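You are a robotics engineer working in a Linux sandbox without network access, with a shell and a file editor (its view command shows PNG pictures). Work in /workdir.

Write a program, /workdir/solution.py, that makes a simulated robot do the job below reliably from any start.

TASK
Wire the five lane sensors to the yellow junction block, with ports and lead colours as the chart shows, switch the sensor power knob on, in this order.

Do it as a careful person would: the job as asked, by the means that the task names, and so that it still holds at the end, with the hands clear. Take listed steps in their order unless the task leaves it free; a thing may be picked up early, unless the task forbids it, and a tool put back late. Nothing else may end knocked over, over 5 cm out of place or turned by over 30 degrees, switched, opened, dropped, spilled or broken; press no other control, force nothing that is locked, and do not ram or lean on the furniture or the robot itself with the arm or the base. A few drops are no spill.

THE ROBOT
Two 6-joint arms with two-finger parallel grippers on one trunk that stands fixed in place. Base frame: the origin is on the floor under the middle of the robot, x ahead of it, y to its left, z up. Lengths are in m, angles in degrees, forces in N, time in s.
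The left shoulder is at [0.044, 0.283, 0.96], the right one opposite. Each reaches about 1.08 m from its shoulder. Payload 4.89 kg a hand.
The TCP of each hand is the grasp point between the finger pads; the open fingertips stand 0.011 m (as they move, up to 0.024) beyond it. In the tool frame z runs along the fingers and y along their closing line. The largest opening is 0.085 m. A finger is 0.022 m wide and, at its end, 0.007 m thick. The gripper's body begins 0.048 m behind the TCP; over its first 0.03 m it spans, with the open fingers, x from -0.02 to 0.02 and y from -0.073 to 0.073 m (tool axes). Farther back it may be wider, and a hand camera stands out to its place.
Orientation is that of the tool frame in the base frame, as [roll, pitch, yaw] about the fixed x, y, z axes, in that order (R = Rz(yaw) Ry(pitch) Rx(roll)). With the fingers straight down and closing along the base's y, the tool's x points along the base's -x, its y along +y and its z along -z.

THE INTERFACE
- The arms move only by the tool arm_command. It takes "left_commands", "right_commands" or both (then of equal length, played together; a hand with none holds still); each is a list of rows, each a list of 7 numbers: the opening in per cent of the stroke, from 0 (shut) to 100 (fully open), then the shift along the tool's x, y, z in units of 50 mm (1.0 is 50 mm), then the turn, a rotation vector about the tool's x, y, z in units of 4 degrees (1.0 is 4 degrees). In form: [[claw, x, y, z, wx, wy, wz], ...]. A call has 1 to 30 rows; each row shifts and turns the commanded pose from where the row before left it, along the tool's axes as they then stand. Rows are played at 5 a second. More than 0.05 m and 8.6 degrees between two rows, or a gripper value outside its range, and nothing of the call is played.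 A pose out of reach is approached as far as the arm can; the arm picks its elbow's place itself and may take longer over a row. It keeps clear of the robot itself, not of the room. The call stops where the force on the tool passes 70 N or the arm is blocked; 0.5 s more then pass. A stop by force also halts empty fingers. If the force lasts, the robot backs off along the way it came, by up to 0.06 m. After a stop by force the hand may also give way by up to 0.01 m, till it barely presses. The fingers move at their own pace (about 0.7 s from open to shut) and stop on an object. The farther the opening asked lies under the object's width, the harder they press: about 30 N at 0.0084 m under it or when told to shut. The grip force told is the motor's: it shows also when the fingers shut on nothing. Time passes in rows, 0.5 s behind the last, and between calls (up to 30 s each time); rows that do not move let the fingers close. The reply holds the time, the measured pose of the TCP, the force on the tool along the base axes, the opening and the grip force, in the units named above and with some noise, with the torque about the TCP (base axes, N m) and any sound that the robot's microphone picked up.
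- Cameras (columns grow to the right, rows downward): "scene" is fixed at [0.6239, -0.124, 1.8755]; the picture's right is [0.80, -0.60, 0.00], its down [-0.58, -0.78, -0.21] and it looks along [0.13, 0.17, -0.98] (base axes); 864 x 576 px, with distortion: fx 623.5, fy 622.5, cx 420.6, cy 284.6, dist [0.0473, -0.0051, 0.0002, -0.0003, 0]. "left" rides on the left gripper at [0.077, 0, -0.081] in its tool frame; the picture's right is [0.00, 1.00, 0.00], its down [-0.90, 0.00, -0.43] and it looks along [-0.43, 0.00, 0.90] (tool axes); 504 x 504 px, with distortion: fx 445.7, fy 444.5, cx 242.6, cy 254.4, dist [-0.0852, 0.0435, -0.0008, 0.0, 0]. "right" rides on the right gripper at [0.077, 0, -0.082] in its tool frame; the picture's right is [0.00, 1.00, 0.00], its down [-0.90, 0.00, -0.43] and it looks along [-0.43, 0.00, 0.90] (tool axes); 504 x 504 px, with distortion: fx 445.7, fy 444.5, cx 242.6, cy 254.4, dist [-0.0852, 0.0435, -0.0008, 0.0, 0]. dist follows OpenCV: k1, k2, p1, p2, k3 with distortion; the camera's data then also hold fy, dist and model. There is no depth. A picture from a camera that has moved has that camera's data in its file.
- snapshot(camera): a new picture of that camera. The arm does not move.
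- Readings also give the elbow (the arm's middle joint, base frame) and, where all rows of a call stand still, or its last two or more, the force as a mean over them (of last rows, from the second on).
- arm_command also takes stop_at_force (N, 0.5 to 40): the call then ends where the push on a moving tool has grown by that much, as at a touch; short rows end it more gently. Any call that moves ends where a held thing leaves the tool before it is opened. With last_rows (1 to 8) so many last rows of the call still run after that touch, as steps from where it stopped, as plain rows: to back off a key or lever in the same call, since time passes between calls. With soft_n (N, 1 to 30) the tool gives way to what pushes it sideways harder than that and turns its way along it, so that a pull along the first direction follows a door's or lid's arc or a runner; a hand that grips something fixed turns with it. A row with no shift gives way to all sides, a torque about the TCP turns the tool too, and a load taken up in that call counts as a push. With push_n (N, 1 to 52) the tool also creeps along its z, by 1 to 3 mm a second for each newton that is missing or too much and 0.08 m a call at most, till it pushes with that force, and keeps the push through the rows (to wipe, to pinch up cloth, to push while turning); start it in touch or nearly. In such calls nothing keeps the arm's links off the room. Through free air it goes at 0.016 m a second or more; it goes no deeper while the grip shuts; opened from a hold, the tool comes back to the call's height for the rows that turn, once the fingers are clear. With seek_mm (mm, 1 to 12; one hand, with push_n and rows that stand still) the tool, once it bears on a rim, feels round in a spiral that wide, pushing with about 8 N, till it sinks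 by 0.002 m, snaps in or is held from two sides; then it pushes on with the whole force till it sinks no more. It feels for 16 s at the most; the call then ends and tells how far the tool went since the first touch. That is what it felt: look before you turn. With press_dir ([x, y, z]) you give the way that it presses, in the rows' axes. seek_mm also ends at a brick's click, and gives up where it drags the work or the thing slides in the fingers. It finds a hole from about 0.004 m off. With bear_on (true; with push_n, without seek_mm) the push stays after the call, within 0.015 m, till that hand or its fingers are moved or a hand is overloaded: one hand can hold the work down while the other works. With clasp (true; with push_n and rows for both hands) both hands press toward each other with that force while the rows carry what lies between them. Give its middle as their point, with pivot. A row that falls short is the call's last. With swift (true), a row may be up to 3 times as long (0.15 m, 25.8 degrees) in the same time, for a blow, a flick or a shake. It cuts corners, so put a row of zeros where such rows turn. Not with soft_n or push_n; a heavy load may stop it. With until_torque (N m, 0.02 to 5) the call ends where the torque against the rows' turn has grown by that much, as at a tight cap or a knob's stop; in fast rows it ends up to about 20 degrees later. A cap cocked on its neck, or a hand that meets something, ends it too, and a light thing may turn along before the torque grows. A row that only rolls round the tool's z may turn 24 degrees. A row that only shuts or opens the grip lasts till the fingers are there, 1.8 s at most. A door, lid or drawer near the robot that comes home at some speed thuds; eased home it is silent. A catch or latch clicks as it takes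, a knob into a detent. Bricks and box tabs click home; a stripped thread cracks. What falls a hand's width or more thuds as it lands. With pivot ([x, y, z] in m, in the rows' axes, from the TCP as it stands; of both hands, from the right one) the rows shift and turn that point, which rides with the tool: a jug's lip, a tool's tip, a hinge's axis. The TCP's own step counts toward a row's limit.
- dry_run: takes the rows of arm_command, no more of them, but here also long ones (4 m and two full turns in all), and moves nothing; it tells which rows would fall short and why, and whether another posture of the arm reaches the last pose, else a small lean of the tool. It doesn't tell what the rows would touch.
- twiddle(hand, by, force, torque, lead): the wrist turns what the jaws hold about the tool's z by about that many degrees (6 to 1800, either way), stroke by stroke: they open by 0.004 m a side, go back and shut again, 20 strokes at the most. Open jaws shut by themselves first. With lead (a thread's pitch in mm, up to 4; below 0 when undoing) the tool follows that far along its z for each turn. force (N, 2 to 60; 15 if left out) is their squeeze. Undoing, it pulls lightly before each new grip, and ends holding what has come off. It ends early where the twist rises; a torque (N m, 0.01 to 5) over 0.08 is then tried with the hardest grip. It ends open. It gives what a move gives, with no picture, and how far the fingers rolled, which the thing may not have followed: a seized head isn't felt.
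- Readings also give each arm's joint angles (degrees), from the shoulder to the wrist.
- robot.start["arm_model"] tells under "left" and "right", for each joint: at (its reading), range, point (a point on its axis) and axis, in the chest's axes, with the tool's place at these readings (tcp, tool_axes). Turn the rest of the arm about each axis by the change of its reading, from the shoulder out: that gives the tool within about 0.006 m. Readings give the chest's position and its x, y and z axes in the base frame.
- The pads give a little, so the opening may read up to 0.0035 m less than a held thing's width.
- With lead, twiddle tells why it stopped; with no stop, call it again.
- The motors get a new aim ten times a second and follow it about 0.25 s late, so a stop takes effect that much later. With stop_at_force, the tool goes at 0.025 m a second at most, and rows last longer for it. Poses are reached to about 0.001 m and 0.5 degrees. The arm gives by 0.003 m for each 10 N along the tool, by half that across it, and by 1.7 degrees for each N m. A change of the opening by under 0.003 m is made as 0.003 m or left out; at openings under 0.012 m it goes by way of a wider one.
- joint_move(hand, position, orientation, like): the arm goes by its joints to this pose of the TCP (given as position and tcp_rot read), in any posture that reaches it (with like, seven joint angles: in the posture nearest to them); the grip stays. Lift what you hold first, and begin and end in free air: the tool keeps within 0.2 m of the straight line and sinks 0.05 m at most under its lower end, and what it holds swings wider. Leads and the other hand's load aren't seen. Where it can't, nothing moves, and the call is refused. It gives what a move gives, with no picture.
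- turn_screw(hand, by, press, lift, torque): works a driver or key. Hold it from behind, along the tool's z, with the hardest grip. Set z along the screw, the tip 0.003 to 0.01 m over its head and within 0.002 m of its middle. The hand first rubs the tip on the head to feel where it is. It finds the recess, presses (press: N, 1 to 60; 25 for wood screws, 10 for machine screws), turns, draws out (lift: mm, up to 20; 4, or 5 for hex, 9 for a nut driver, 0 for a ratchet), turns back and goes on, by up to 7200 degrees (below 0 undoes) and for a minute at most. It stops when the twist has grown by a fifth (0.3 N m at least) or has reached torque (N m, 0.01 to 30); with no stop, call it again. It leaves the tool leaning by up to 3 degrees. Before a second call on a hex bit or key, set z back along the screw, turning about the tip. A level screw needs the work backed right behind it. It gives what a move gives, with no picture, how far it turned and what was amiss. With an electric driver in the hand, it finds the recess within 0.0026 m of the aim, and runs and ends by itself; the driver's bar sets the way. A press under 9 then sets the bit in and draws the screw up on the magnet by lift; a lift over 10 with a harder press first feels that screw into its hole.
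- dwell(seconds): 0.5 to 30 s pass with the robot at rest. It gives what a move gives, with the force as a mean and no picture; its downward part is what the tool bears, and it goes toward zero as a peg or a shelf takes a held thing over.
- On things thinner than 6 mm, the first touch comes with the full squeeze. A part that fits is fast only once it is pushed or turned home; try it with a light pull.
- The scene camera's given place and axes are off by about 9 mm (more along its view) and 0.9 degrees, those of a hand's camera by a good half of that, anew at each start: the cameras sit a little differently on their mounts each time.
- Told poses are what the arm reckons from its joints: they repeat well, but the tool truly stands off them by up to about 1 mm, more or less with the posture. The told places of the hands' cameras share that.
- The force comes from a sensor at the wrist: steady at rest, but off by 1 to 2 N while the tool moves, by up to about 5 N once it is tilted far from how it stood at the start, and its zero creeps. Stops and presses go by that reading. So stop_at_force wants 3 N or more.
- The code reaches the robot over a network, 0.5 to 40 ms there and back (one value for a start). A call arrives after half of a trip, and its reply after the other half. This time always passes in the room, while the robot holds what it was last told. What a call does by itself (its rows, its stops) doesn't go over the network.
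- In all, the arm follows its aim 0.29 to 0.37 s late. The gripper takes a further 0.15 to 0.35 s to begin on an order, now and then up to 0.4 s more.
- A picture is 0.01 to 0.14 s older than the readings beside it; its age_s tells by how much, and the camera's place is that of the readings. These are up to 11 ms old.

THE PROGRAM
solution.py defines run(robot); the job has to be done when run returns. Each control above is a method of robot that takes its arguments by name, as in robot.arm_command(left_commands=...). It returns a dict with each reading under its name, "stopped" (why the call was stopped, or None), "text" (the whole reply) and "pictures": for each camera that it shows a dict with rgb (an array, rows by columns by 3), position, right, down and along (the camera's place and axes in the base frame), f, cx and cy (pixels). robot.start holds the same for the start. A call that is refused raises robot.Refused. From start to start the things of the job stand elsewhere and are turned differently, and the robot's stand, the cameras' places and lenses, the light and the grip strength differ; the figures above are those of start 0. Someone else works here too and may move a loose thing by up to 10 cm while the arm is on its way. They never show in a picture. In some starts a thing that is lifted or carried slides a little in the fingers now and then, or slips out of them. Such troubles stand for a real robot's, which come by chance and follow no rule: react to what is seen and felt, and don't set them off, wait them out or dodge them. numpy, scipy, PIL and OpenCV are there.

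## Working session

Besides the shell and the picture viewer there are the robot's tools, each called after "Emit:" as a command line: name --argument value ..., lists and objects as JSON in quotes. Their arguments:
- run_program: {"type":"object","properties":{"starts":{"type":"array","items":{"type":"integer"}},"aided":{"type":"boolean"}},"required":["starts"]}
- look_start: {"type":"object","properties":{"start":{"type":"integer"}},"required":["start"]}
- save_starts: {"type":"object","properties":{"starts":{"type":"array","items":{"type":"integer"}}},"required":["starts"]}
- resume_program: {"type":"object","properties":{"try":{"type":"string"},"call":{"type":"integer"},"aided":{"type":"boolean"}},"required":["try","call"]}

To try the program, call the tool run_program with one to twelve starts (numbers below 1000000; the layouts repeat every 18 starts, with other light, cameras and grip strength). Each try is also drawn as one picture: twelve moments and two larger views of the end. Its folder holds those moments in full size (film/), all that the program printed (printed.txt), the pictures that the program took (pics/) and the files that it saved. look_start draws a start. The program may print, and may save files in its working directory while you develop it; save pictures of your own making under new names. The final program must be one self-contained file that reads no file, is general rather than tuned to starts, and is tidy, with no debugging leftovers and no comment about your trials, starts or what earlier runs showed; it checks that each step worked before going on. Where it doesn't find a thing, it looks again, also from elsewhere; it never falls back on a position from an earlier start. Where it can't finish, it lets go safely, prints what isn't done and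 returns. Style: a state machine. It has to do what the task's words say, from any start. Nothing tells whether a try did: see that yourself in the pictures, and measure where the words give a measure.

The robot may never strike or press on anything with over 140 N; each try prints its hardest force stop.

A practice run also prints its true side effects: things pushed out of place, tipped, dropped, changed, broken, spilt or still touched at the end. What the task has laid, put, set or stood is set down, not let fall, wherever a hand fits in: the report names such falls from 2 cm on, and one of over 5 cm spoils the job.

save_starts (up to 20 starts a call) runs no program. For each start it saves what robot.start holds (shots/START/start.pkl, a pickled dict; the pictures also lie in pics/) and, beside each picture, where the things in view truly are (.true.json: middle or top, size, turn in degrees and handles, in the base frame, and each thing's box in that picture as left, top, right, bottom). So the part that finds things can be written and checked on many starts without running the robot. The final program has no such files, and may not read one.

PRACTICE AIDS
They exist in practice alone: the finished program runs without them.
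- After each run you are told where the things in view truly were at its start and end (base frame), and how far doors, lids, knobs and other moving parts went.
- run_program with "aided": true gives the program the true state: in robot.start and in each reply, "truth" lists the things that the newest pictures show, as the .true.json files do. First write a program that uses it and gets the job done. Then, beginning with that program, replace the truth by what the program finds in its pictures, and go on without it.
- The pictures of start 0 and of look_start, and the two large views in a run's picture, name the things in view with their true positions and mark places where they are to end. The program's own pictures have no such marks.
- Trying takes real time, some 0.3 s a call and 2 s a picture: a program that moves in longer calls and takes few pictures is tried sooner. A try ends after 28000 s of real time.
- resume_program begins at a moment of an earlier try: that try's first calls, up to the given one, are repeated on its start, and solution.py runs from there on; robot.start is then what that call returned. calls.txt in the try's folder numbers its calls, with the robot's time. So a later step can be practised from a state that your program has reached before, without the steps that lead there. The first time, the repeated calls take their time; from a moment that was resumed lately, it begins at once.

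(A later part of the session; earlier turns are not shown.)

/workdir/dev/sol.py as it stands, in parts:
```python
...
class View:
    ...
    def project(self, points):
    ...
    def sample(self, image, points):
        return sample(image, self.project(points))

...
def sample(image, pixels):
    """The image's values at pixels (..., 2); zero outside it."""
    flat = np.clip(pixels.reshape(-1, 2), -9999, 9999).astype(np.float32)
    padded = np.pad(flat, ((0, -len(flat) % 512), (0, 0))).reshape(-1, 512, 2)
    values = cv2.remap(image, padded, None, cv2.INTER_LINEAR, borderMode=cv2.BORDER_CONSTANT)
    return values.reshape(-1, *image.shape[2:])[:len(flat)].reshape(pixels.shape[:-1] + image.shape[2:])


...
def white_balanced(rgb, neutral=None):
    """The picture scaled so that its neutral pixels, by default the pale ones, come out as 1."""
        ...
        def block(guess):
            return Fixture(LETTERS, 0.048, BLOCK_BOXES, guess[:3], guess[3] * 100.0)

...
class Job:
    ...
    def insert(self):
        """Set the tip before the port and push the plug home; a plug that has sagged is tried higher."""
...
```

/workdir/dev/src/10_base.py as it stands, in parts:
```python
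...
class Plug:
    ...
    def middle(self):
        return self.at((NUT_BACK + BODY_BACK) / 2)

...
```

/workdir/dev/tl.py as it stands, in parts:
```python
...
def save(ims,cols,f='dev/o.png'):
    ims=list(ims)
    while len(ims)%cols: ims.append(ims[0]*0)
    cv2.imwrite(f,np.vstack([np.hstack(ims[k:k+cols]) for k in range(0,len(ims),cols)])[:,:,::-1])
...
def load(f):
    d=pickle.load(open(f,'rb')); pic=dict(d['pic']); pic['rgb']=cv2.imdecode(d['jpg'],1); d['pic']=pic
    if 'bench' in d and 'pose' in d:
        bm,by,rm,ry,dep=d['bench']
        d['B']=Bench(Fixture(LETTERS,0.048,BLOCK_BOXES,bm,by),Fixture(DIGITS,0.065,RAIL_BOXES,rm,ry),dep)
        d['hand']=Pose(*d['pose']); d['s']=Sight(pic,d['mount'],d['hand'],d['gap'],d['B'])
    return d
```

View /workdir/dev/o.png

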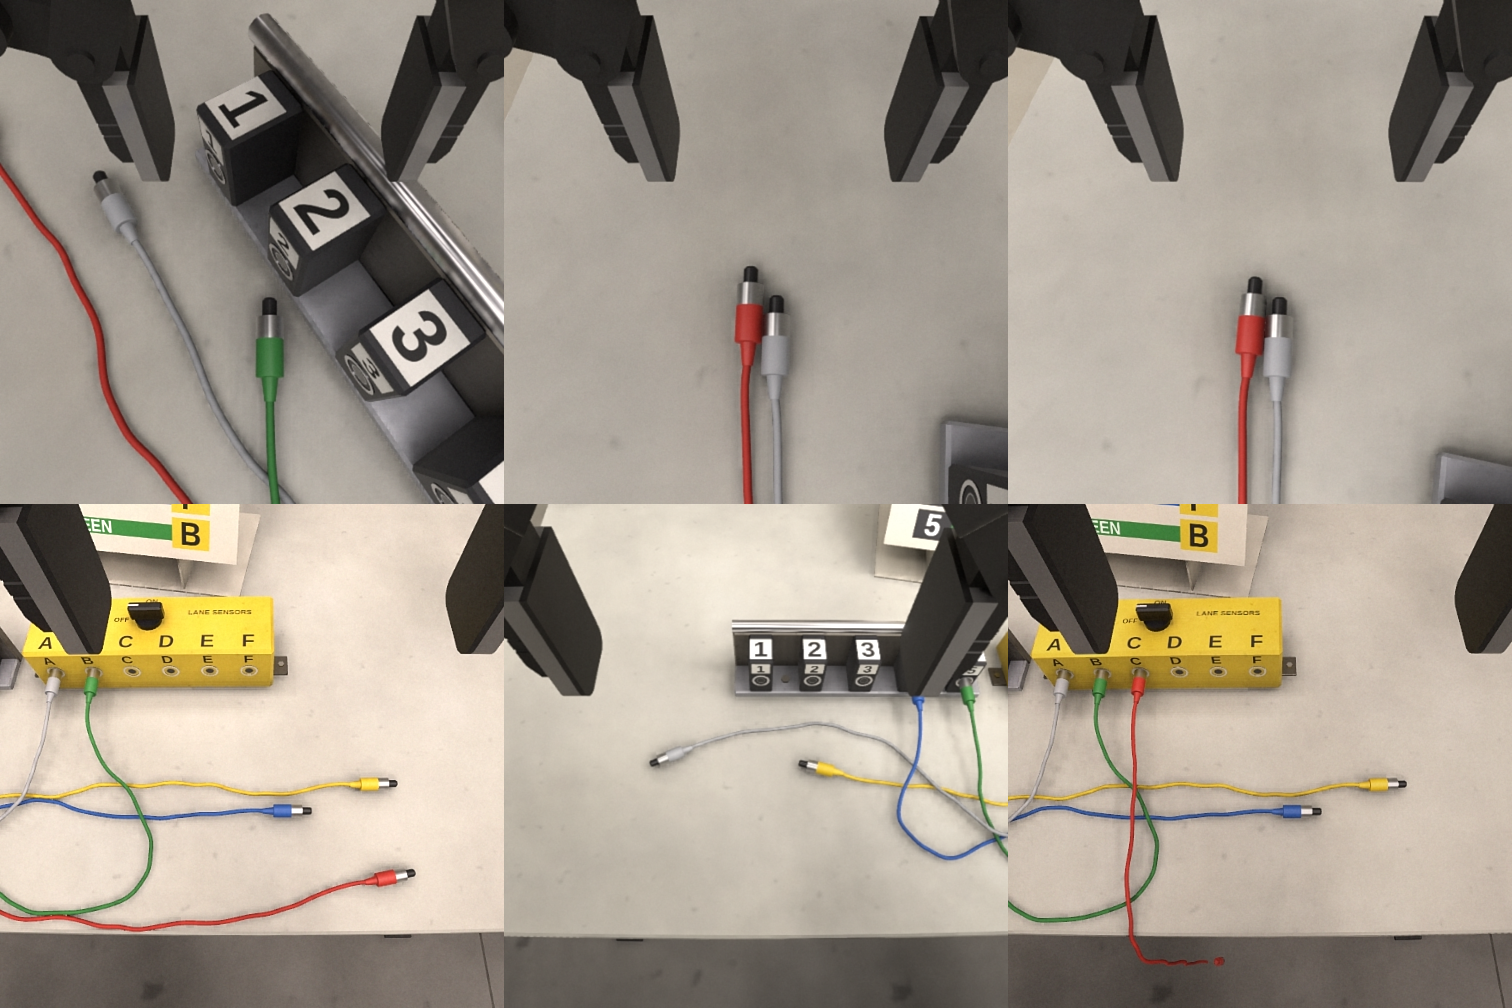

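```bash
cd /workdir && cat >> dev/tl.py <<'EOF'
def topview(fl,fr,res=0.0022):
    out=0;wt=0
    for f in (fl,fr):
        d=load(f); s=d['s']; ky=d['B'].block.middle[1]
        ys=np.arange(ky+0.72,ky-0.42,-res); xs=np.arange(0.90,0.53,-res)
        pts=np.stack(np.broadcast_arrays(xs[:,None],ys[None,:],0.743),-1)
        px=s.project(pts); w=s.sample(s.unhidden,pts)*np.clip(np.minimum(px[...,0],504-px[...,0]),0,None)**2+1e-6
        out=out+s.sample(white_balanced(s.rgb,s.bare>0),pts)*w[...,None]; wt=wt+w
    return np.clip(out/wt[...,None]*205,0,255).astype(np.uint8).copy()
def surveys(run):
    L=sorted(glob.glob(f'runs/{run}/p*_survey_left.pkl')); R=sorted(glob.glob(f'runs/{run}/p*_survey_right.pkl')); return list(zip(L,R))
EOF
python - <<'EOF'
import sys; sys.path.insert(0,'dev')
from tl import *
ims=[]
for r in sorted(glob.glob('runs/0[01][179]_start*/log.txt')):
    r=r.split('/')[1]
    for fl,fr in surveys(r):
        st=pickle.load(open(fl,'rb'))['seated']
        if sum(c=='green' for c,n in st)==2:
            im=topview(fl,fr); cv2.putText(im,r[4:],(3,20),0,0.6,(255,0,255),2); ims.append(im[:168,:518]); break
save(ims,3)
EOF
```

```text
(no output)
```

View /workdir/dev/o.png

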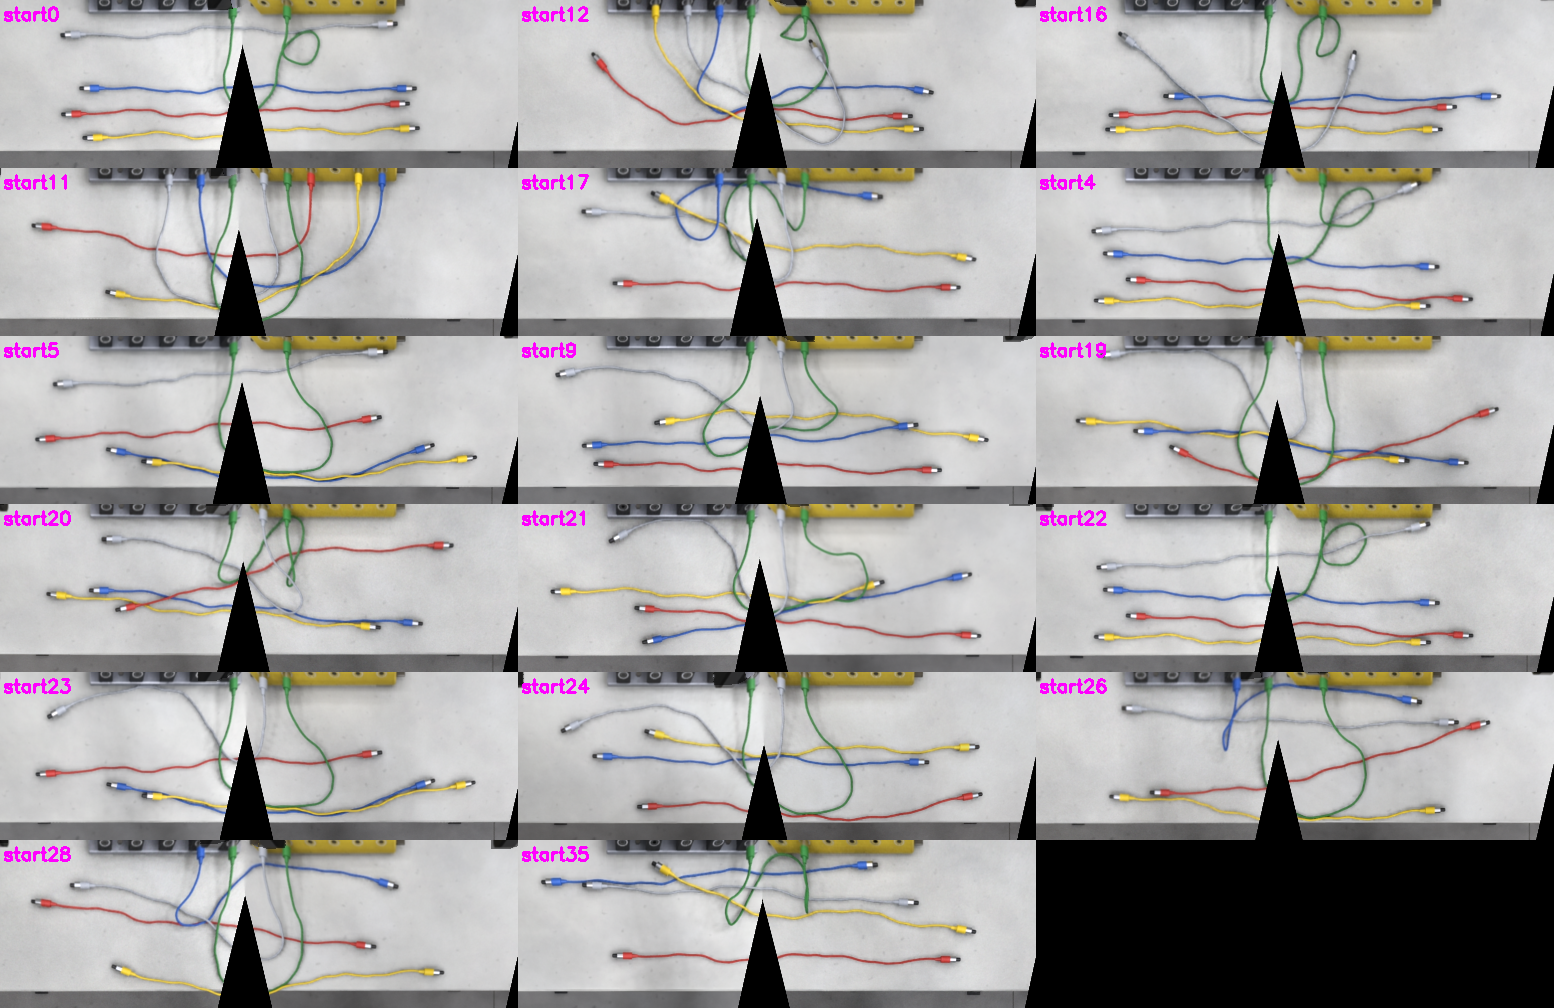

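```bash
cd /workdir && wc -l dev/src/*.py && cat dev/src/10_base.py dev/src/20_view.py
```

```text
  216 dev/src/10_base.py
  203 dev/src/20_view.py
   90 dev/src/30_chart.py
  221 dev/src/40_sight.py
  108 dev/src/50_arm.py
  143 dev/src/60_plan.py
  537 dev/src/70_job.py
   85 dev/src/90_dev.py
 1603 total
"""Wire the five lane sensors to the junction block as the chart shows, then switch the power on.

Both hand cameras are calibrated on the port rings and the chart is read. Then, plug by plug, the
bench is surveyed, a plug is chosen, pinched, carried to its port, pressed home and inspected. A
plug that the fingers can't get at is first drawn clear by its lead. The knob is turned last.
Lengths are in metres, angles in degrees, forces in newtons.
"""

import itertools
import re
from collections import Counter
from dataclasses import dataclass, replace
from enum import Enum, auto
from functools import cached_property

import cv2
import numpy as np
from scipy.optimize import least_squares, linear_sum_assignment
from scipy.spatial.transform import Rotation

UP = np.array([0.0, 0.0, 1.0])
COLOURS = ("red", "yellow", "green", "blue", "grey")
HUES = {"red": 0.0, "yellow": 50.0, "green": 128.0, "blue": 220.0}
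SATURATIONS = {"red": 0.48, "yellow": 0.58, "green": 0.3, "blue": 0.42}
LETTERS = "ABCDEF"
DIGITS = "12345"

# A plug along its axis, from the front face of its nut towards the tip.
TIP_END, NUT_BACK, BODY_BACK, RELIEF_BACK = 0.010, -0.012, -0.0325, -0.045
TIP_RADIUS, BODY_RADIUS, CORD_RADIUS = 0.004, 0.0075, 0.0022
RELIEF_RADII = (0.0044, 0.003)

# How far a plug may be from a guess: along itself, aside, upwards, in yaw and in pitch.
LYING = np.array([0.01, 0.01, 0.0001, 20.0, 0.5])
ANYHOW = np.array([0.01, 0.01, 0.005, 20.0, 8.0])
SOCKETED = np.array([0.01, 0.001, 0.0002, 1.0, 0.5])
FIXED = np.array([0.0002, 0.0002, 0.0002, 0.3, 0.3])
LEAST_SCORE = 0.45

# The fixtures. Boxes are (front, back, half length, top), from the middle of the row of ports
# inwards and from the bench upwards.
PORT_HEIGHT = 0.040
RING_RADII = (0.0084, 0.0105)
BLOCK_BOXES = ((0.0, 0.085, 0.147, 0.077), (0.024, 0.056, 0.168, 0.004), (0.030, 0.066, 0.018, 0.102))
RAIL_BOXES = ((0.0, 0.036, 0.146, 0.077), (-0.010, 0.052, 0.166, 0.007), (0.036, 0.052, 0.166, 0.096))
KNOB_DEPTH, KNOB_TOP = 0.048, 0.101

# The gripper, with its fingers nearly shut.
STROKE = 0.085
TIP_REACH = 0.0245
PAD_HALF_WIDTH, PAD_CORNER, PAD_THICKNESS = 0.011, 0.008, 0.007
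CAMERA_PLACE = np.array([0.077, 0.0, -0.081 - TIP_REACH])
CAMERA_TILT = 25.5
STILL = [[0.0] * 6]
ROCKING = [[0.0, 0.0, 0.0, 0.0, turn, 0.0] for turn in [0.5] * 4 + [-0.5] * 8 + [0.5] * 4]

# How the hands work.
PLUG_OPENING, SHOULDER_OPENING = 0.0215, 0.041
SHOULDER_HEIGHT = 0.0032
FIRM_DEPTH = 0.002
HARDEST_GRIP = 16.0
HOVER = 0.05
TRAVEL_HEIGHT = 0.135
CARRY_HEIGHT, CARRY_DISTANCE = 0.055, 0.09
PUSH = 21.0
HOME = 0.0025


# ---------------------------------------------------------------------------------- geometry

def unit(vector):
    return vector / np.maximum(np.linalg.norm(vector, axis=-1, keepdims=True), 1e-12)


def wrap(angle):
    return (angle + 180.0) % 360.0 - 180.0


def heading(yaw, pitch=0.0):
    """The unit vector of a compass direction, raised by pitch."""
    yaw, pitch = np.broadcast_arrays(np.radians(yaw), np.radians(pitch))
    return np.stack([np.cos(yaw) * np.cos(pitch), np.sin(yaw) * np.cos(pitch), np.sin(pitch)], -1)


def bearing(vector):
    return np.degrees(np.arctan2(vector[..., 1], vector[..., 0]))


def grid(*axes):
    return np.stack(np.meshgrid(*axes, indexing="ij"), -1).reshape(-1, len(axes))


def distance_to_segment(points, start, end):
    along = np.clip((points - start) @ (end - start) / np.sum((end - start) ** 2), 0.0, 1.0)
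    return np.linalg.norm(points - start - along[..., None] * (end - start), axis=-1)


@dataclass(frozen=True, eq=False)
class Pose:
    """A hand, by the point between its fingertips. It faces along yaw with its camera behind it,
    leans its fingers forwards by lean and is rolled to its right by roll."""

    point: np.ndarray
    yaw: float = 0.0
    lean: float = 0.0
    roll: float = 0.0

    @cached_property
    def axes(self):
        turn = Rotation.from_euler("ZXY", [self.yaw, self.roll, -self.lean], degrees=True)
        return turn.as_matrix() * [-1.0, 1.0, -1.0]

    @property
    def tcp(self):
        return self.point - TIP_REACH * self.axes[:, 2]

    def shifted(self, offset):
        return replace(self, point=self.point + offset)

    def to_base(self, points):
        return self.point + points @ self.axes.T

    def towards(self, other, share):
        pairs = zip((self.point, self.yaw, self.lean, self.roll), (other.point, other.yaw, other.lean, other.roll))
        return Pose(*(a + (b - a) * share for a, b in pairs))

    @staticmethod
    def looking_at(target, distance, yaw=0.0, lean=0.0, roll=0.0, above_middle=0.0):
        """The pose whose camera has the target that far off, so many degrees above its middle."""
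        hand = Pose(np.zeros(3), yaw, lean, roll)
        tilt = np.radians(CAMERA_TILT - above_middle)
        sight = np.array([-np.sin(tilt), 0.0, np.cos(tilt)])
        return hand.shifted(target - hand.to_base(CAMERA_PLACE + distance * sight))


@dataclass(eq=False)
class Plug:
    """A plug, by the middle of its nut's front face and the direction of its tip."""

    colour: str
    front: np.ndarray
    axis: np.ndarray
    score: float = 0.0

    def at(self, along):
        return self.front + np.multiply.outer(along, self.axis)

    @property
    def middle(self):
        return self.at((NUT_BACK + BODY_BACK) / 2)

    @property
    def yaw(self):
        return float(bearing(self.axis))

    def distance(self, points):
        return distance_to_segment(points, self.at(BODY_BACK + 0.002), self.at(0.0)) - BODY_RADIUS


@dataclass(frozen=True, eq=False)
class Fixture:
    """The block or the sensor rail, by the middle of its row of ports and their inward direction."""

    names: str
    pitch: float
    boxes: tuple
    middle: np.ndarray
    yaw: float

    @property
    def axes(self):
        return np.column_stack([heading(self.yaw), heading(self.yaw + 90.0), UP])

    @property
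    def ports(self):
        count = len(self.names)
        return self.middle + np.outer(((count - 1) / 2 - np.arange(count)) * self.pitch, self.axes[:, 1])

    def port(self, name):
        return self.ports[self.names.index(name)]

    def to_base(self, points):
        return self.middle - PORT_HEIGHT * UP + points @ self.axes.T

    def to_local(self, points):
        return (points - self.middle + PORT_HEIGHT * UP) @ self.axes

    def corners(self, box):
        front, back, half, top = box
        return self.to_base(grid([front, back], [-half, half], [0.0, top]))

    def distance(self, points):
        local = self.to_local(points)
        gaps = []
        for front, back, half, top in self.boxes:
            outside = np.maximum([front, -half, -1.0] - local, local - [back, half, top])
            gaps.append(np.linalg.norm(np.maximum(outside, 0.0), axis=-1) + np.minimum(outside.max(-1), 0.0))
        return np.min(gaps, axis=0)


def finger_sections(gap, side):
    """Cross-sections of one finger and its links, from the fingertips' middle in tool axes."""
    drawn_back = 2.5 * (gap - 0.012) ** 2
    sections = []
    for back in (0.0, 0.006, 0.012, 0.02, 0.03, 0.04, 0.05, 0.06, 0.075, 0.092):
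        outer = min(gap / 2 + max(PAD_THICKNESS + 0.0005, 0.006 + 0.52 * back), 0.075)
        half = PAD_CORNER if back == 0.0 else PAD_HALF_WIDTH if back < 0.025 else 0.015
        sections.append(grid([-half, 0.0, half], side * np.array([gap / 2, outer]), [-back - drawn_back]))
    return np.array(sections)


def hand_points(gap):
    camera = CAMERA_PLACE + grid([-0.022, 0.022], [-0.022, 0.022], [0.012])
    return np.vstack([*finger_sections(gap, 1), *finger_sections(gap, -1), camera])


# ---------------------------------------------------------------------------------- pictures

class View:
    """A picture with its camera. mount corrects the told place: a turn and a shift, in its own axes."""

    def __init__(self, picture, mount=np.zeros(6)):
        told = Rotation.from_matrix(np.column_stack([picture[key] for key in ("right", "down", "along")]))
        self.picture = picture
        self.rgb = picture["rgb"]
        self.axes = (told * Rotation.from_rotvec(mount[:3])).as_matrix()
        self.origin = np.asarray(picture["position"]) + told.apply(mount[3:])
        self.focal = np.array([picture["f"], picture.get("fy", picture["f"])])
        self.centre = np.array([picture["cx"], picture["cy"]])
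        self.dist = np.asarray(picture.get("dist", np.zeros(5)), float)
        self.unhidden = np.ones(self.rgb.shape[:2], np.float32)

    def hide_fingers(self, hand, gap):
        for side in (-1, 1):
            for pair in itertools.pairwise(finger_sections(gap, side)):
                self.paint(self.unhidden, hand.to_base(np.vstack(pair)), 0.0)
        return self

    def depth(self, points):
        return (points - self.origin) @ self.axes[:, 2]

    def project(self, points):
        local = (points - self.origin) @ self.axes
        depth = np.maximum(local[..., 2], 1e-3)
        x, y = local[..., 0] / depth, local[..., 1] / depth
        k1, k2, p1, p2, k3 = self.dist
        r2 = np.minimum(x * x + y * y, 1.5)
        radial = 1.0 + r2 * (k1 + r2 * (k2 + r2 * k3))
        u = x * radial + 2 * p1 * x * y + p2 * (r2 + 2 * x * x)
        v = y * radial + 2 * p2 * x * y + p1 * (r2 + 2 * y * y)
        return np.stack([u, v], -1) * self.focal + self.centre

    def rays(self, pixels):
        matrix = np.array([[self.focal[0], 0, self.centre[0]], [0, self.focal[1], self.centre[1]], [0, 0, 1]])
        flat = cv2.undistortPoints(np.asarray(pixels, float).reshape(-1, 1, 2), matrix, self.dist)[:, 0]
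        return np.column_stack([flat, np.ones(len(flat))]) @ self.axes.T

    def on_plane(self, pixels, point, normal):
        rays = self.rays(pixels)
        return self.origin + rays * (((point - self.origin) @ normal) / (rays @ normal))[:, None]

    def sample(self, image, points):
        return sample(image, self.project(points))

    def paint(self, mask, points, value):
        """Fill the outline that the points have in this picture."""
        pixels = np.clip(self.project(points), -4000, 4000)
        cv2.fillConvexPoly(mask, cv2.convexHull(np.round(pixels).astype(np.int32)), value)


def sample(image, pixels):
    """The image's values at pixels (..., 2); zero outside it."""
    flat = np.clip(pixels.reshape(-1, 2), -9999, 9999).astype(np.float32)
    padded = np.pad(flat, ((0, -len(flat) % 512), (0, 0))).reshape(-1, 512, 2)
    values = cv2.remap(image, padded, None, cv2.INTER_LINEAR, borderMode=cv2.BORDER_CONSTANT)
    return values.reshape(-1, *image.shape[2:])[:len(flat)].reshape(pixels.shape[:-1] + image.shape[2:])


def blur(image, sigma):
    return cv2.GaussianBlur(image.astype(np.float32), (0, 0), sigma)


def ramp(values, low, high):
    return np.clip((values - low) / (high - low), 0.0, 1.0).astype(np.float32)


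def disc(radius):
    return cv2.getStructuringElement(cv2.MORPH_ELLIPSE, (2 * radius + 1, 2 * radius + 1))


def peaks(image, radius, least):
    """Rows and columns of the local maxima, the highest first."""
    found = np.argwhere((image >= cv2.dilate(image, disc(radius))) & (image > least))
    return found[np.argsort(-image[found[:, 0], found[:, 1]])]


def white_balanced(rgb, neutral=None):
    """The picture scaled so that its neutral pixels, by default the pale ones, come out as 1."""
    smooth = blur(rgb, 0.7)
    level = smooth.mean(2)
    pale = (np.ptp(smooth, axis=2) < 0.35 * smooth.max(2))
    if neutral is not None and np.count_nonzero(pale & neutral) > 2000:
        pale &= neutral
    pale &= level >= 0.7 * np.percentile(level[pale], 80)
    return smooth / np.median(smooth[pale], axis=0)


def hue_maps(balanced):
    """For each strong colour, how much each pixel is of it, from 0 to 1."""
    hue = cv2.cvtColor(balanced, cv2.COLOR_RGB2HSV)[..., 0]
    saturation = np.ptp(balanced, axis=2) / (balanced.max(2) + 0.12)
    nearest = np.argmin([np.abs(wrap(hue - wanted)) for wanted in HUES.values()], axis=0)
    return {colour: ramp(saturation, 0.35 * full, full) * (nearest == index)
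            for index, (colour, full) in enumerate(SATURATIONS.items())}


def blobs(mask, least_area):
    contours, _ = cv2.findContours(mask.astype(np.uint8), cv2.RETR_EXTERNAL, cv2.CHAIN_APPROX_NONE)
    return sorted((c[:, 0] for c in contours if cv2.contourArea(c) >= least_area), key=cv2.contourArea, reverse=True)


# ---------------------------------------------------------------------------------- the fixtures

def block_candidates(view):
    """Rough poses of the junction block, from whole yellow patches that have the outline of its box."""
    yellow = cv2.morphologyEx((hue_maps(white_balanced(view.rgb))["yellow"] > 0.25).astype(np.uint8),
                              cv2.MORPH_OPEN, disc(4))
    inner = cv2.erode(view.unhidden, disc(4), borderValue=0.0)
    directions = heading(np.arange(0.0, 360.0, 15.0))[:, :2]
    found = []
    for outline in blobs(yellow, 1500)[:5]:
        if not inner[outline[:, 1], outline[:, 0]].all():
            continue
        extent = (outline @ directions.T).max(0)

        def block(guess):
            return Fixture(LETTERS, 0.048, BLOCK_BOXES, guess[:3], guess[3] * 100.0)

        def misfit(guess):
            return (view.project(block(guess).corners(BLOCK_BOXES[0])) @ directions.T).max(0) - extent

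        size = np.ptp(outline @ directions.T, axis=0).max()
        start = view.origin + view.rays(outline.mean(0))[0] * 2 * BLOCK_BOXES[0][2] * view.focal[0] / size
        fit = least_squares(misfit, [*start, 0.0], x_scale=0.01)
        error = np.sqrt(np.mean(fit.fun ** 2)) / size
        if error < 0.03 and np.linalg.norm(fit.x[:2]) < 1.2 and abs(fit.x[3]) < 0.6:
            found.append((error, block(fit.x)))
    return [fixture for _, fixture in sorted(found, key=lambda item: item[0])]


def find_rings(view, fixture, spare):
    """The middles of the port rings, as points in the plane of the fixture's face."""
    step = 0.0005
    half = fixture.boxes[0][2] + spare
    across, upwards = np.arange(-half, half, step), np.arange(-spare - 0.016, spare + 0.016, step)
    points = fixture.middle + upwards[:, None, None] * UP + across[None, :, None] * fixture.axes[:, 1]
    face = view.sample(view.rgb[..., 2].astype(np.float32), points)
    inside = view.sample(view.unhidden, points)
    size = 25
    radius = np.hypot(*np.mgrid[-size:size + 1, -size:size + 1]) * step
    ring = blur((radius > RING_RADII[0]) & (radius < RING_RADII[1]), 1.0)
    match = cv2.matchTemplate(face, ring, cv2.TM_CCOEFF_NORMED)
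    match *= cv2.erode(inside, disc(size - 2))[size:-size, size:-size] > 0.99
    rings = []
    for row, column in peaks(match, 20, 0.45):
        if 0 < row < match.shape[0] - 1 and 0 < column < match.shape[1] - 1:
            shift = [(a - c) / (2 * (a - 2 * b + c) - 1e-9)
                     for a, b, c in (match[row, column - 1:column + 2], match[row - 1:row + 2, column])]
            rings.append(points[row + size, column + size] + step * (shift[0] * fixture.axes[:, 1] + shift[1] * UP))
    return np.array(rings).reshape(-1, 3)


def match_rings(view, fixture):
    """The fixture placed by its whole row of rings in one picture, or None."""
    count = len(fixture.names)
    for nearer in (1.0, 0.92, 1.08, 0.85, 1.16):
        guess = replace(fixture, middle=view.origin + (fixture.middle - view.origin) * nearer)
        rings = find_rings(view, guess, 0.07)[:12]
        rings = rings[np.argsort(-rings @ guess.axes[:, 1])]
        for first, last in itertools.combinations(rings, 2):
            row = np.linspace(first, last, count)
            gaps = np.linalg.norm(row[:, None] - rings, axis=2)
            scale = fixture.pitch * (count - 1) / np.linalg.norm(last - first)
            if abs(scale - 1.0) < 0.1 and gaps.min(1).max() < 0.005:
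                seen = view.project(rings[gaps.argmin(1)])
                return adjust(guess, [(view.picture, np.arange(count), seen)], None)[0]
    return None


def sight_rings(view, fixture):
    """A picture, the ports whose rings it shows, and their pixels."""
    rings = find_rings(view, fixture, 0.016)
    pairs = {}
    for ring in rings:
        gaps = np.linalg.norm(fixture.ports - ring, axis=1)
        if gaps.min() < 0.014:
            pairs.setdefault(int(gaps.argmin()), view.project(ring))
    return view.picture, np.array(list(pairs), int), np.array(list(pairs.values())).reshape(-1, 2)


def adjust(fixture, sightings, mount):
    """The fixture and, unless it is None, the camera's mount that best explain the sightings,
    and the typical error that is left, in pixels."""
    spread = np.array([0.01] * 3 + [0.006] * 3)

    def unpack(values):
        return replace(fixture, middle=values[:3], yaw=values[3] * 100.0), np.resize(np.append(values[4:], np.zeros(6)), 6)

    def misfit(values):
        placed, camera = unpack(values)
        errors = [(View(picture, camera).project(placed.ports[ports]) - pixels).ravel()
                  for picture, ports, pixels in sightings]
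        return np.concatenate(errors + [0.5 * camera / spread])

    start = [*fixture.middle, fixture.yaw / 100.0, *(() if mount is None else mount)]
    fit = least_squares(misfit, start, x_scale=0.001, loss="soft_l1", f_scale=0.7)
    return *unpack(fit.x), float(np.median(np.abs(fit.fun[:-6])))
```

```bash
cd /workdir && cat dev/src/50_arm.py dev/src/60_plan.py
```

```text
# ---------------------------------------------------------------------------------- the arms

class Link:
    """The connection to the robot. It keeps the newest readings and the sounds heard."""

    def __init__(self, robot):
        self.robot = robot
        self.readings = dict(robot.start)
        self.heard = []

    def command(self, **arguments):
        reply = self.robot.arm_command(**arguments)
        self.readings.update(reply)
        self.heard += re.findall(r"snap|pop|click", str(reply.get("heard", "")))
        return reply["stopped"]

    def picture(self, camera):
        return self.robot.snapshot(camera=camera)["pictures"][camera]

    def take_sound(self, sound):
        """Whether the sound was heard since this was last asked."""
        was_heard = sound in self.heard
        self.heard = [other for other in self.heard if other != sound]
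        return was_heard


class Arm:
    """One arm with its gripper and its camera."""

    def __init__(self, link, side):
        self.link, self.side = link, side
        self.mount = np.zeros(6)
        self.opening = STROKE
        model = link.readings["arm_model"][side]
        points, axes = np.array(model["point"]), np.array(model["axis"])
        normal = unit(np.cross(UP, np.cross(axes[1], UP)))
        self.base = np.array(link.readings["chest position"]) + points[0] @ np.array(link.readings["chest axes"])
        self.span = np.linalg.norm(np.cross(np.diff(points[[1, 3, 4]], axis=0), normal), axis=1).sum()
        self.offset = (points[6] - points[0]) @ normal
        self.wrist = abs((points[6] - points[5]) @ axes[5])
        self.length = abs((points[5] - model["tcp"]) @ axes[6])

    def reading(self, name):
        return self.link.readings[f"{self.side}_{name}"]

    @property
    def gap(self):
        return self.reading("finger_gap")

    @property
    def pose(self):
        axes = Rotation.from_euler("xyz", self.reading("tcp_rot"), degrees=True).as_matrix()
        yaw, roll, back = Rotation.from_matrix(axes * [-1.0, 1.0, -1.0]).as_euler("ZXY", degrees=True)
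        return Pose(self.reading("position") + TIP_REACH * axes[:, 2], yaw, -back, roll)

    def reaches(self, pose, spare=0.015):
        fingers = pose.axes[:, 2]
        joint = pose.tcp - self.length * fingers - self.base
        plane = bearing(joint) - np.degrees(np.arcsin(np.clip(self.offset / np.hypot(*joint[:2]), -1.0, 1.0)))
        normal = heading(plane + 90.0)
        stretch = np.linalg.norm(joint - self.offset * normal - self.wrist * unit(np.cross(fingers, normal)))
        return 0.25 < stretch < self.span - spare and abs(pose.yaw - plane) < 165.0 and abs(pose.yaw) < 176.0

    def rows(self, poses, step):
        path = [self.pose]
        for pose in poses:
            start = path[-1]
            turn = np.linalg.norm([pose.yaw - start.yaw, pose.lean - start.lean, pose.roll - start.roll])
            count = int(np.ceil(max(np.linalg.norm(pose.tcp - start.tcp) / step, turn / 6.5, 1.0)))
            path += [start.towards(pose, (index + 1) / count) for index in range(count)]
        return [[*(b.tcp - a.tcp) @ a.axes / 0.05, *Rotation.from_matrix(a.axes.T @ b.axes).as_rotvec(degrees=True) / 4.0]
                for a, b in itertools.pairwise(path)]

    def play(self, rows, **options):
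        """Play the rows at the present opening; tell why they were stopped, if they were."""
        rows = [[100.0 * self.opening / STROKE, *map(float, row)] for row in rows]
        for first in range(0, len(rows), 30):
            stopped = self.link.command(**{f"{self.side}_commands": rows[first:first + 30]}, **options)
            if stopped:
                return stopped
        return None

    def go(self, *poses, step=0.04, guard=None, tolerance=0.004):
        """Move through the poses, with a guard slowly and only up to that force; tell whether
        the hand got there."""
        options = {"stop_at_force": guard} if guard else {}
        for _ in range(3):
            if self.play(self.rows(poses, step) + STILL * (0 if guard else 2), **options):
                return False
            if np.linalg.norm(self.pose.point - poses[-1].point) < tolerance:
                return True
            poses = poses[-1:]
        return False

    def grip(self, opening):
        self.opening = opening
        self.play(STILL * 4)

    def push(self, direction, force, rows=STILL * 7, **options):
        self.play(rows, push_n=force, press_dir=(direction @ self.pose.axes).tolist(), **options)

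    def picture(self):
        return self.link.picture(self.side)

    def look(self, bench):
        return Sight(self.picture(), self.mount, self.pose, self.gap, bench)


# ---------------------------------------------------------------------------------- planning

@dataclass(frozen=True, eq=False)
class End:
    """One end of a lead: its colour, its port, and the arm that serves that port."""

    colour: str
    fixture: Fixture
    name: str
    arm: Arm

    def __str__(self):
        return f"the {self.colour} lead at {'sensor' if self.name in DIGITS else 'junction port'} {self.name}"

    @property
    def seated(self):
        return Plug(self.colour, self.fixture.port(self.name), self.fixture.axes[:, 0])

    def seating_pose(self, held):
        """The pose that seats a plug held like that (in tool axes), or None if it is out of reach."""
        lean = np.degrees(np.arctan2(held.axis[2], -held.axis[0]))
        for roll in (0.0, 8.0, -8.0, 16.0, -16.0, 22.0, -22.0, 28.0, -28.0):
            hand = Pose(np.zeros(3), self.fixture.yaw, lean, roll)
            pose = hand.shifted(self.seated.front - hand.to_base(held.front))
            if self.arm.reaches(pose.shifted(0.01 * self.seated.axis)):
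                return pose
        return None

    def covers(self, plug):
        """Whether the lead, once it is in this port, may come to lie over the plug."""
        depth, aside, _ = self.fixture.to_local(plug.middle) - self.fixture.to_local(self.seated.front)
        inwards = -aside if self.name in DIGITS else aside
        return -0.04 < inwards < 0.06 - depth and inwards < 0.2


def in_hand(plug, pose):
    return replace(plug, front=(plug.front - pose.point) @ pose.axes, axis=plug.axis @ pose.axes)


def in_base(held, pose):
    return replace(held, front=pose.to_base(held.front), axis=pose.axes @ held.axis)


class Surroundings:
    """What is in the way of the fingers near one plug, as far as some sights tell."""

    def __init__(self, plug, sights, others):
        self.plug, self.sights, self.bench = plug, sights, sights[0].bench
        self.others = [other for other in others if np.linalg.norm(other.middle - plug.middle) < 0.3]
        self.maps = [self.foreign(sight) for sight in sights]

    def foreign(self, sight):
        """Per pixel: whether it shows another lead, and whether it shows that there is none."""
        leads = sum(shown for colour, shown in sight.colours.items() if colour != self.plug.colour)
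        nut = self.plug.at(np.array([NUT_BACK + 0.005, TIP_END - 0.005]))[:, None] + BODY_RADIUS * grid([-1, 1], [-1, 1], [-1, 1])
        sight.paint(leads, nut.reshape(-1, 3), 0.0)
        taken = (leads > 0.5) * sight.unhidden
        return np.dstack([taken, sight.bare * (1.0 - taken)]).astype(np.float32)

    def taken(self, points):
        """Which points lie in another lead: some sight shows one there and none shows free air."""
        shown = np.array([sight.sample(both, points) for sight, both in zip(self.sights, self.maps)]) > 0.5
        return shown[..., 0].any(0) & ~shown[..., 1].any(0)

    def crowding(self, pose, gap):
        """How many samples of the space that the fingers go through lie in other leads."""
        across = np.arange(0.0, gap / 2 + PAD_THICKNESS + 0.001, 0.003)
        points = pose.to_base(grid(np.linspace(-0.011, 0.011, 8), np.append(across, -across[1:]), -np.arange(0.0, 0.045, 0.003)))
        points = points[self.plug.distance(points) > 0.001]
        height = points[:, 2] - self.bench.height
        flat = self.bench.on_top(points[height < 2 * CORD_RADIUS], CORD_RADIUS)
        under = np.linalg.norm(np.cross(flat - self.plug.front, self.plug.axis), axis=1) < BODY_RADIUS + 0.002
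        return np.count_nonzero(self.taken(np.vstack([flat[~under], points[height > 4 * CORD_RADIUS]])))

    def fits(self, pose, gap):
        """Whether the hand keeps clear of the bench, the fixtures and the other plugs."""
        points = pose.to_base(hand_points(gap))
        return (points[:, 2].min() > self.bench.height + 0.0006 and self.bench.distance(points).min() > 0.0015
                and all(other.distance(points).min() > 0.001 for other in self.others))

    def best_pose(self, arm, offers, gap):
        """Of the offers (cost, pose), the cheapest that the hand can take, crowding included."""
        best = (np.inf, None)
        for cost, pose in sorted(offers, key=lambda offer: offer[0]):
            if cost >= best[0]:
                break
            if arm.reaches(pose) and self.fits(pose, gap):
                best = min(best, (cost + self.crowding(pose, gap), pose), key=lambda offer: offer[0])
        return best


def plan_pinch(end, around):
    """The cost and the pose of the best grip on a plug, from which it can be put into its port."""
    plug, offers = around.plug, []
    pitch = np.degrees(np.arcsin(plug.axis[2]))
    for lean in (0.0, 8.0, 16.0):
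        level = Pose(plug.middle, plug.yaw, lean + pitch)
        if end.seating_pose(in_hand(plug, level)) is None:
            continue
        for roll in (0.0, 8.0, -8.0, 14.0, -14.0, 20.0, -20.0, 26.0, -26.0):
            hand = Pose(np.zeros(3), plug.yaw, lean + pitch, roll)
            for along, depth in itertools.product((-0.0175, -0.0205, -0.025), (0.005, 0.0036, 0.0024, 0.001)):
                cost = (abs(lean - 8.0) / 16.0 + abs(roll) / 12.0 + abs(along + 0.0205) / 0.008
                        + (0.005 - depth) / 0.002 + 3.0 * (depth < FIRM_DEPTH))
                offers.append((cost, hand.shifted(plug.at(along) + depth * hand.axes[:, 2])))
    return around.best_pose(end.arm, offers, PLUG_OPENING)


def plan_shoulder_grip(arm, around):
    """The cost and the pose of the best lengthwise grip, which needs no room beside the plug: one
    fingertip comes down before its nut and one behind its body."""
    plug, offers = around.plug, []
    pitch = np.degrees(np.arcsin(plug.axis[2]))
    for side, askew, lean, offset in itertools.product((1.0, -1.0), (0.0, 10.0, -10.0), np.arange(0.0, 31.0, 6.0), (0.0, 0.003)):
        hand = Pose(np.zeros(3), wrap(plug.yaw - 90.0 * side + askew), lean, side * pitch)
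        pose = hand.shifted(plug.at(BODY_BACK / 2) + hand.axes @ [offset, 0.0, -SHOULDER_HEIGHT])
        offers.append((abs(askew) / 3.0 + (lean / 10.0) ** 2 + offset / 0.002 + abs(hand.yaw) / 90.0, pose))
    return around.best_pose(arm, offers, SHOULDER_OPENING)


def plan_clearing(end, around, hand, ends):
    """The pose to which a hand that holds a plug should go to lay it in the clear."""
    bench, plug = around.bench, around.plug
    held = in_hand(plug, hand)
    outwards = end.fixture.yaw + (90.0 if end.name in DIGITS else -90.0)
    footprint = grid(np.arange(RELIEF_BACK, TIP_END, 0.004), np.arange(-0.03, 0.031, 0.004))
    best = (np.inf, None)
    for shift, turn in itertools.product(grid(*[np.arange(-0.12, 0.121, 0.02)] * 2, [0.0]), (0.0, 25.0, -25.0)):
        pose = replace(hand, point=hand.point + shift, yaw=hand.yaw + turn)
        laid = in_base(held, pose)
        cost = (25.0 * np.linalg.norm(shift) + 25.0 * max(shift @ plug.axis, 0.0) + abs(turn) / 40.0
                + max(abs(wrap(laid.yaw - outwards)) - 45.0, 0.0) / 20.0 + 3.0 * (np.linalg.norm(shift) < 0.03)
                + 2.0 * sum(other.covers(laid) for other in ends))
        if cost >= best[0] or not 0.075 < bench.in_front(laid.middle) < bench.depth - 0.05:
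            continue
        zone = bench.on_top(laid.front + footprint @ heading([laid.yaw, laid.yaw + 90.0]), CORD_RADIUS)
        seen = np.any([sight.sample(sight.bare, zone) > 0.5 for sight in around.sights], axis=0)
        cost += np.count_nonzero(around.taken(zone)) / 3.0 + 5.0 * np.mean(~seen)
        if cost < best[0] and end.arm.reaches(pose) and around.fits(pose.shifted(0.003 * UP), SHOULDER_OPENING * 0.6):
            best = (cost, pose)
    return best[1]
```

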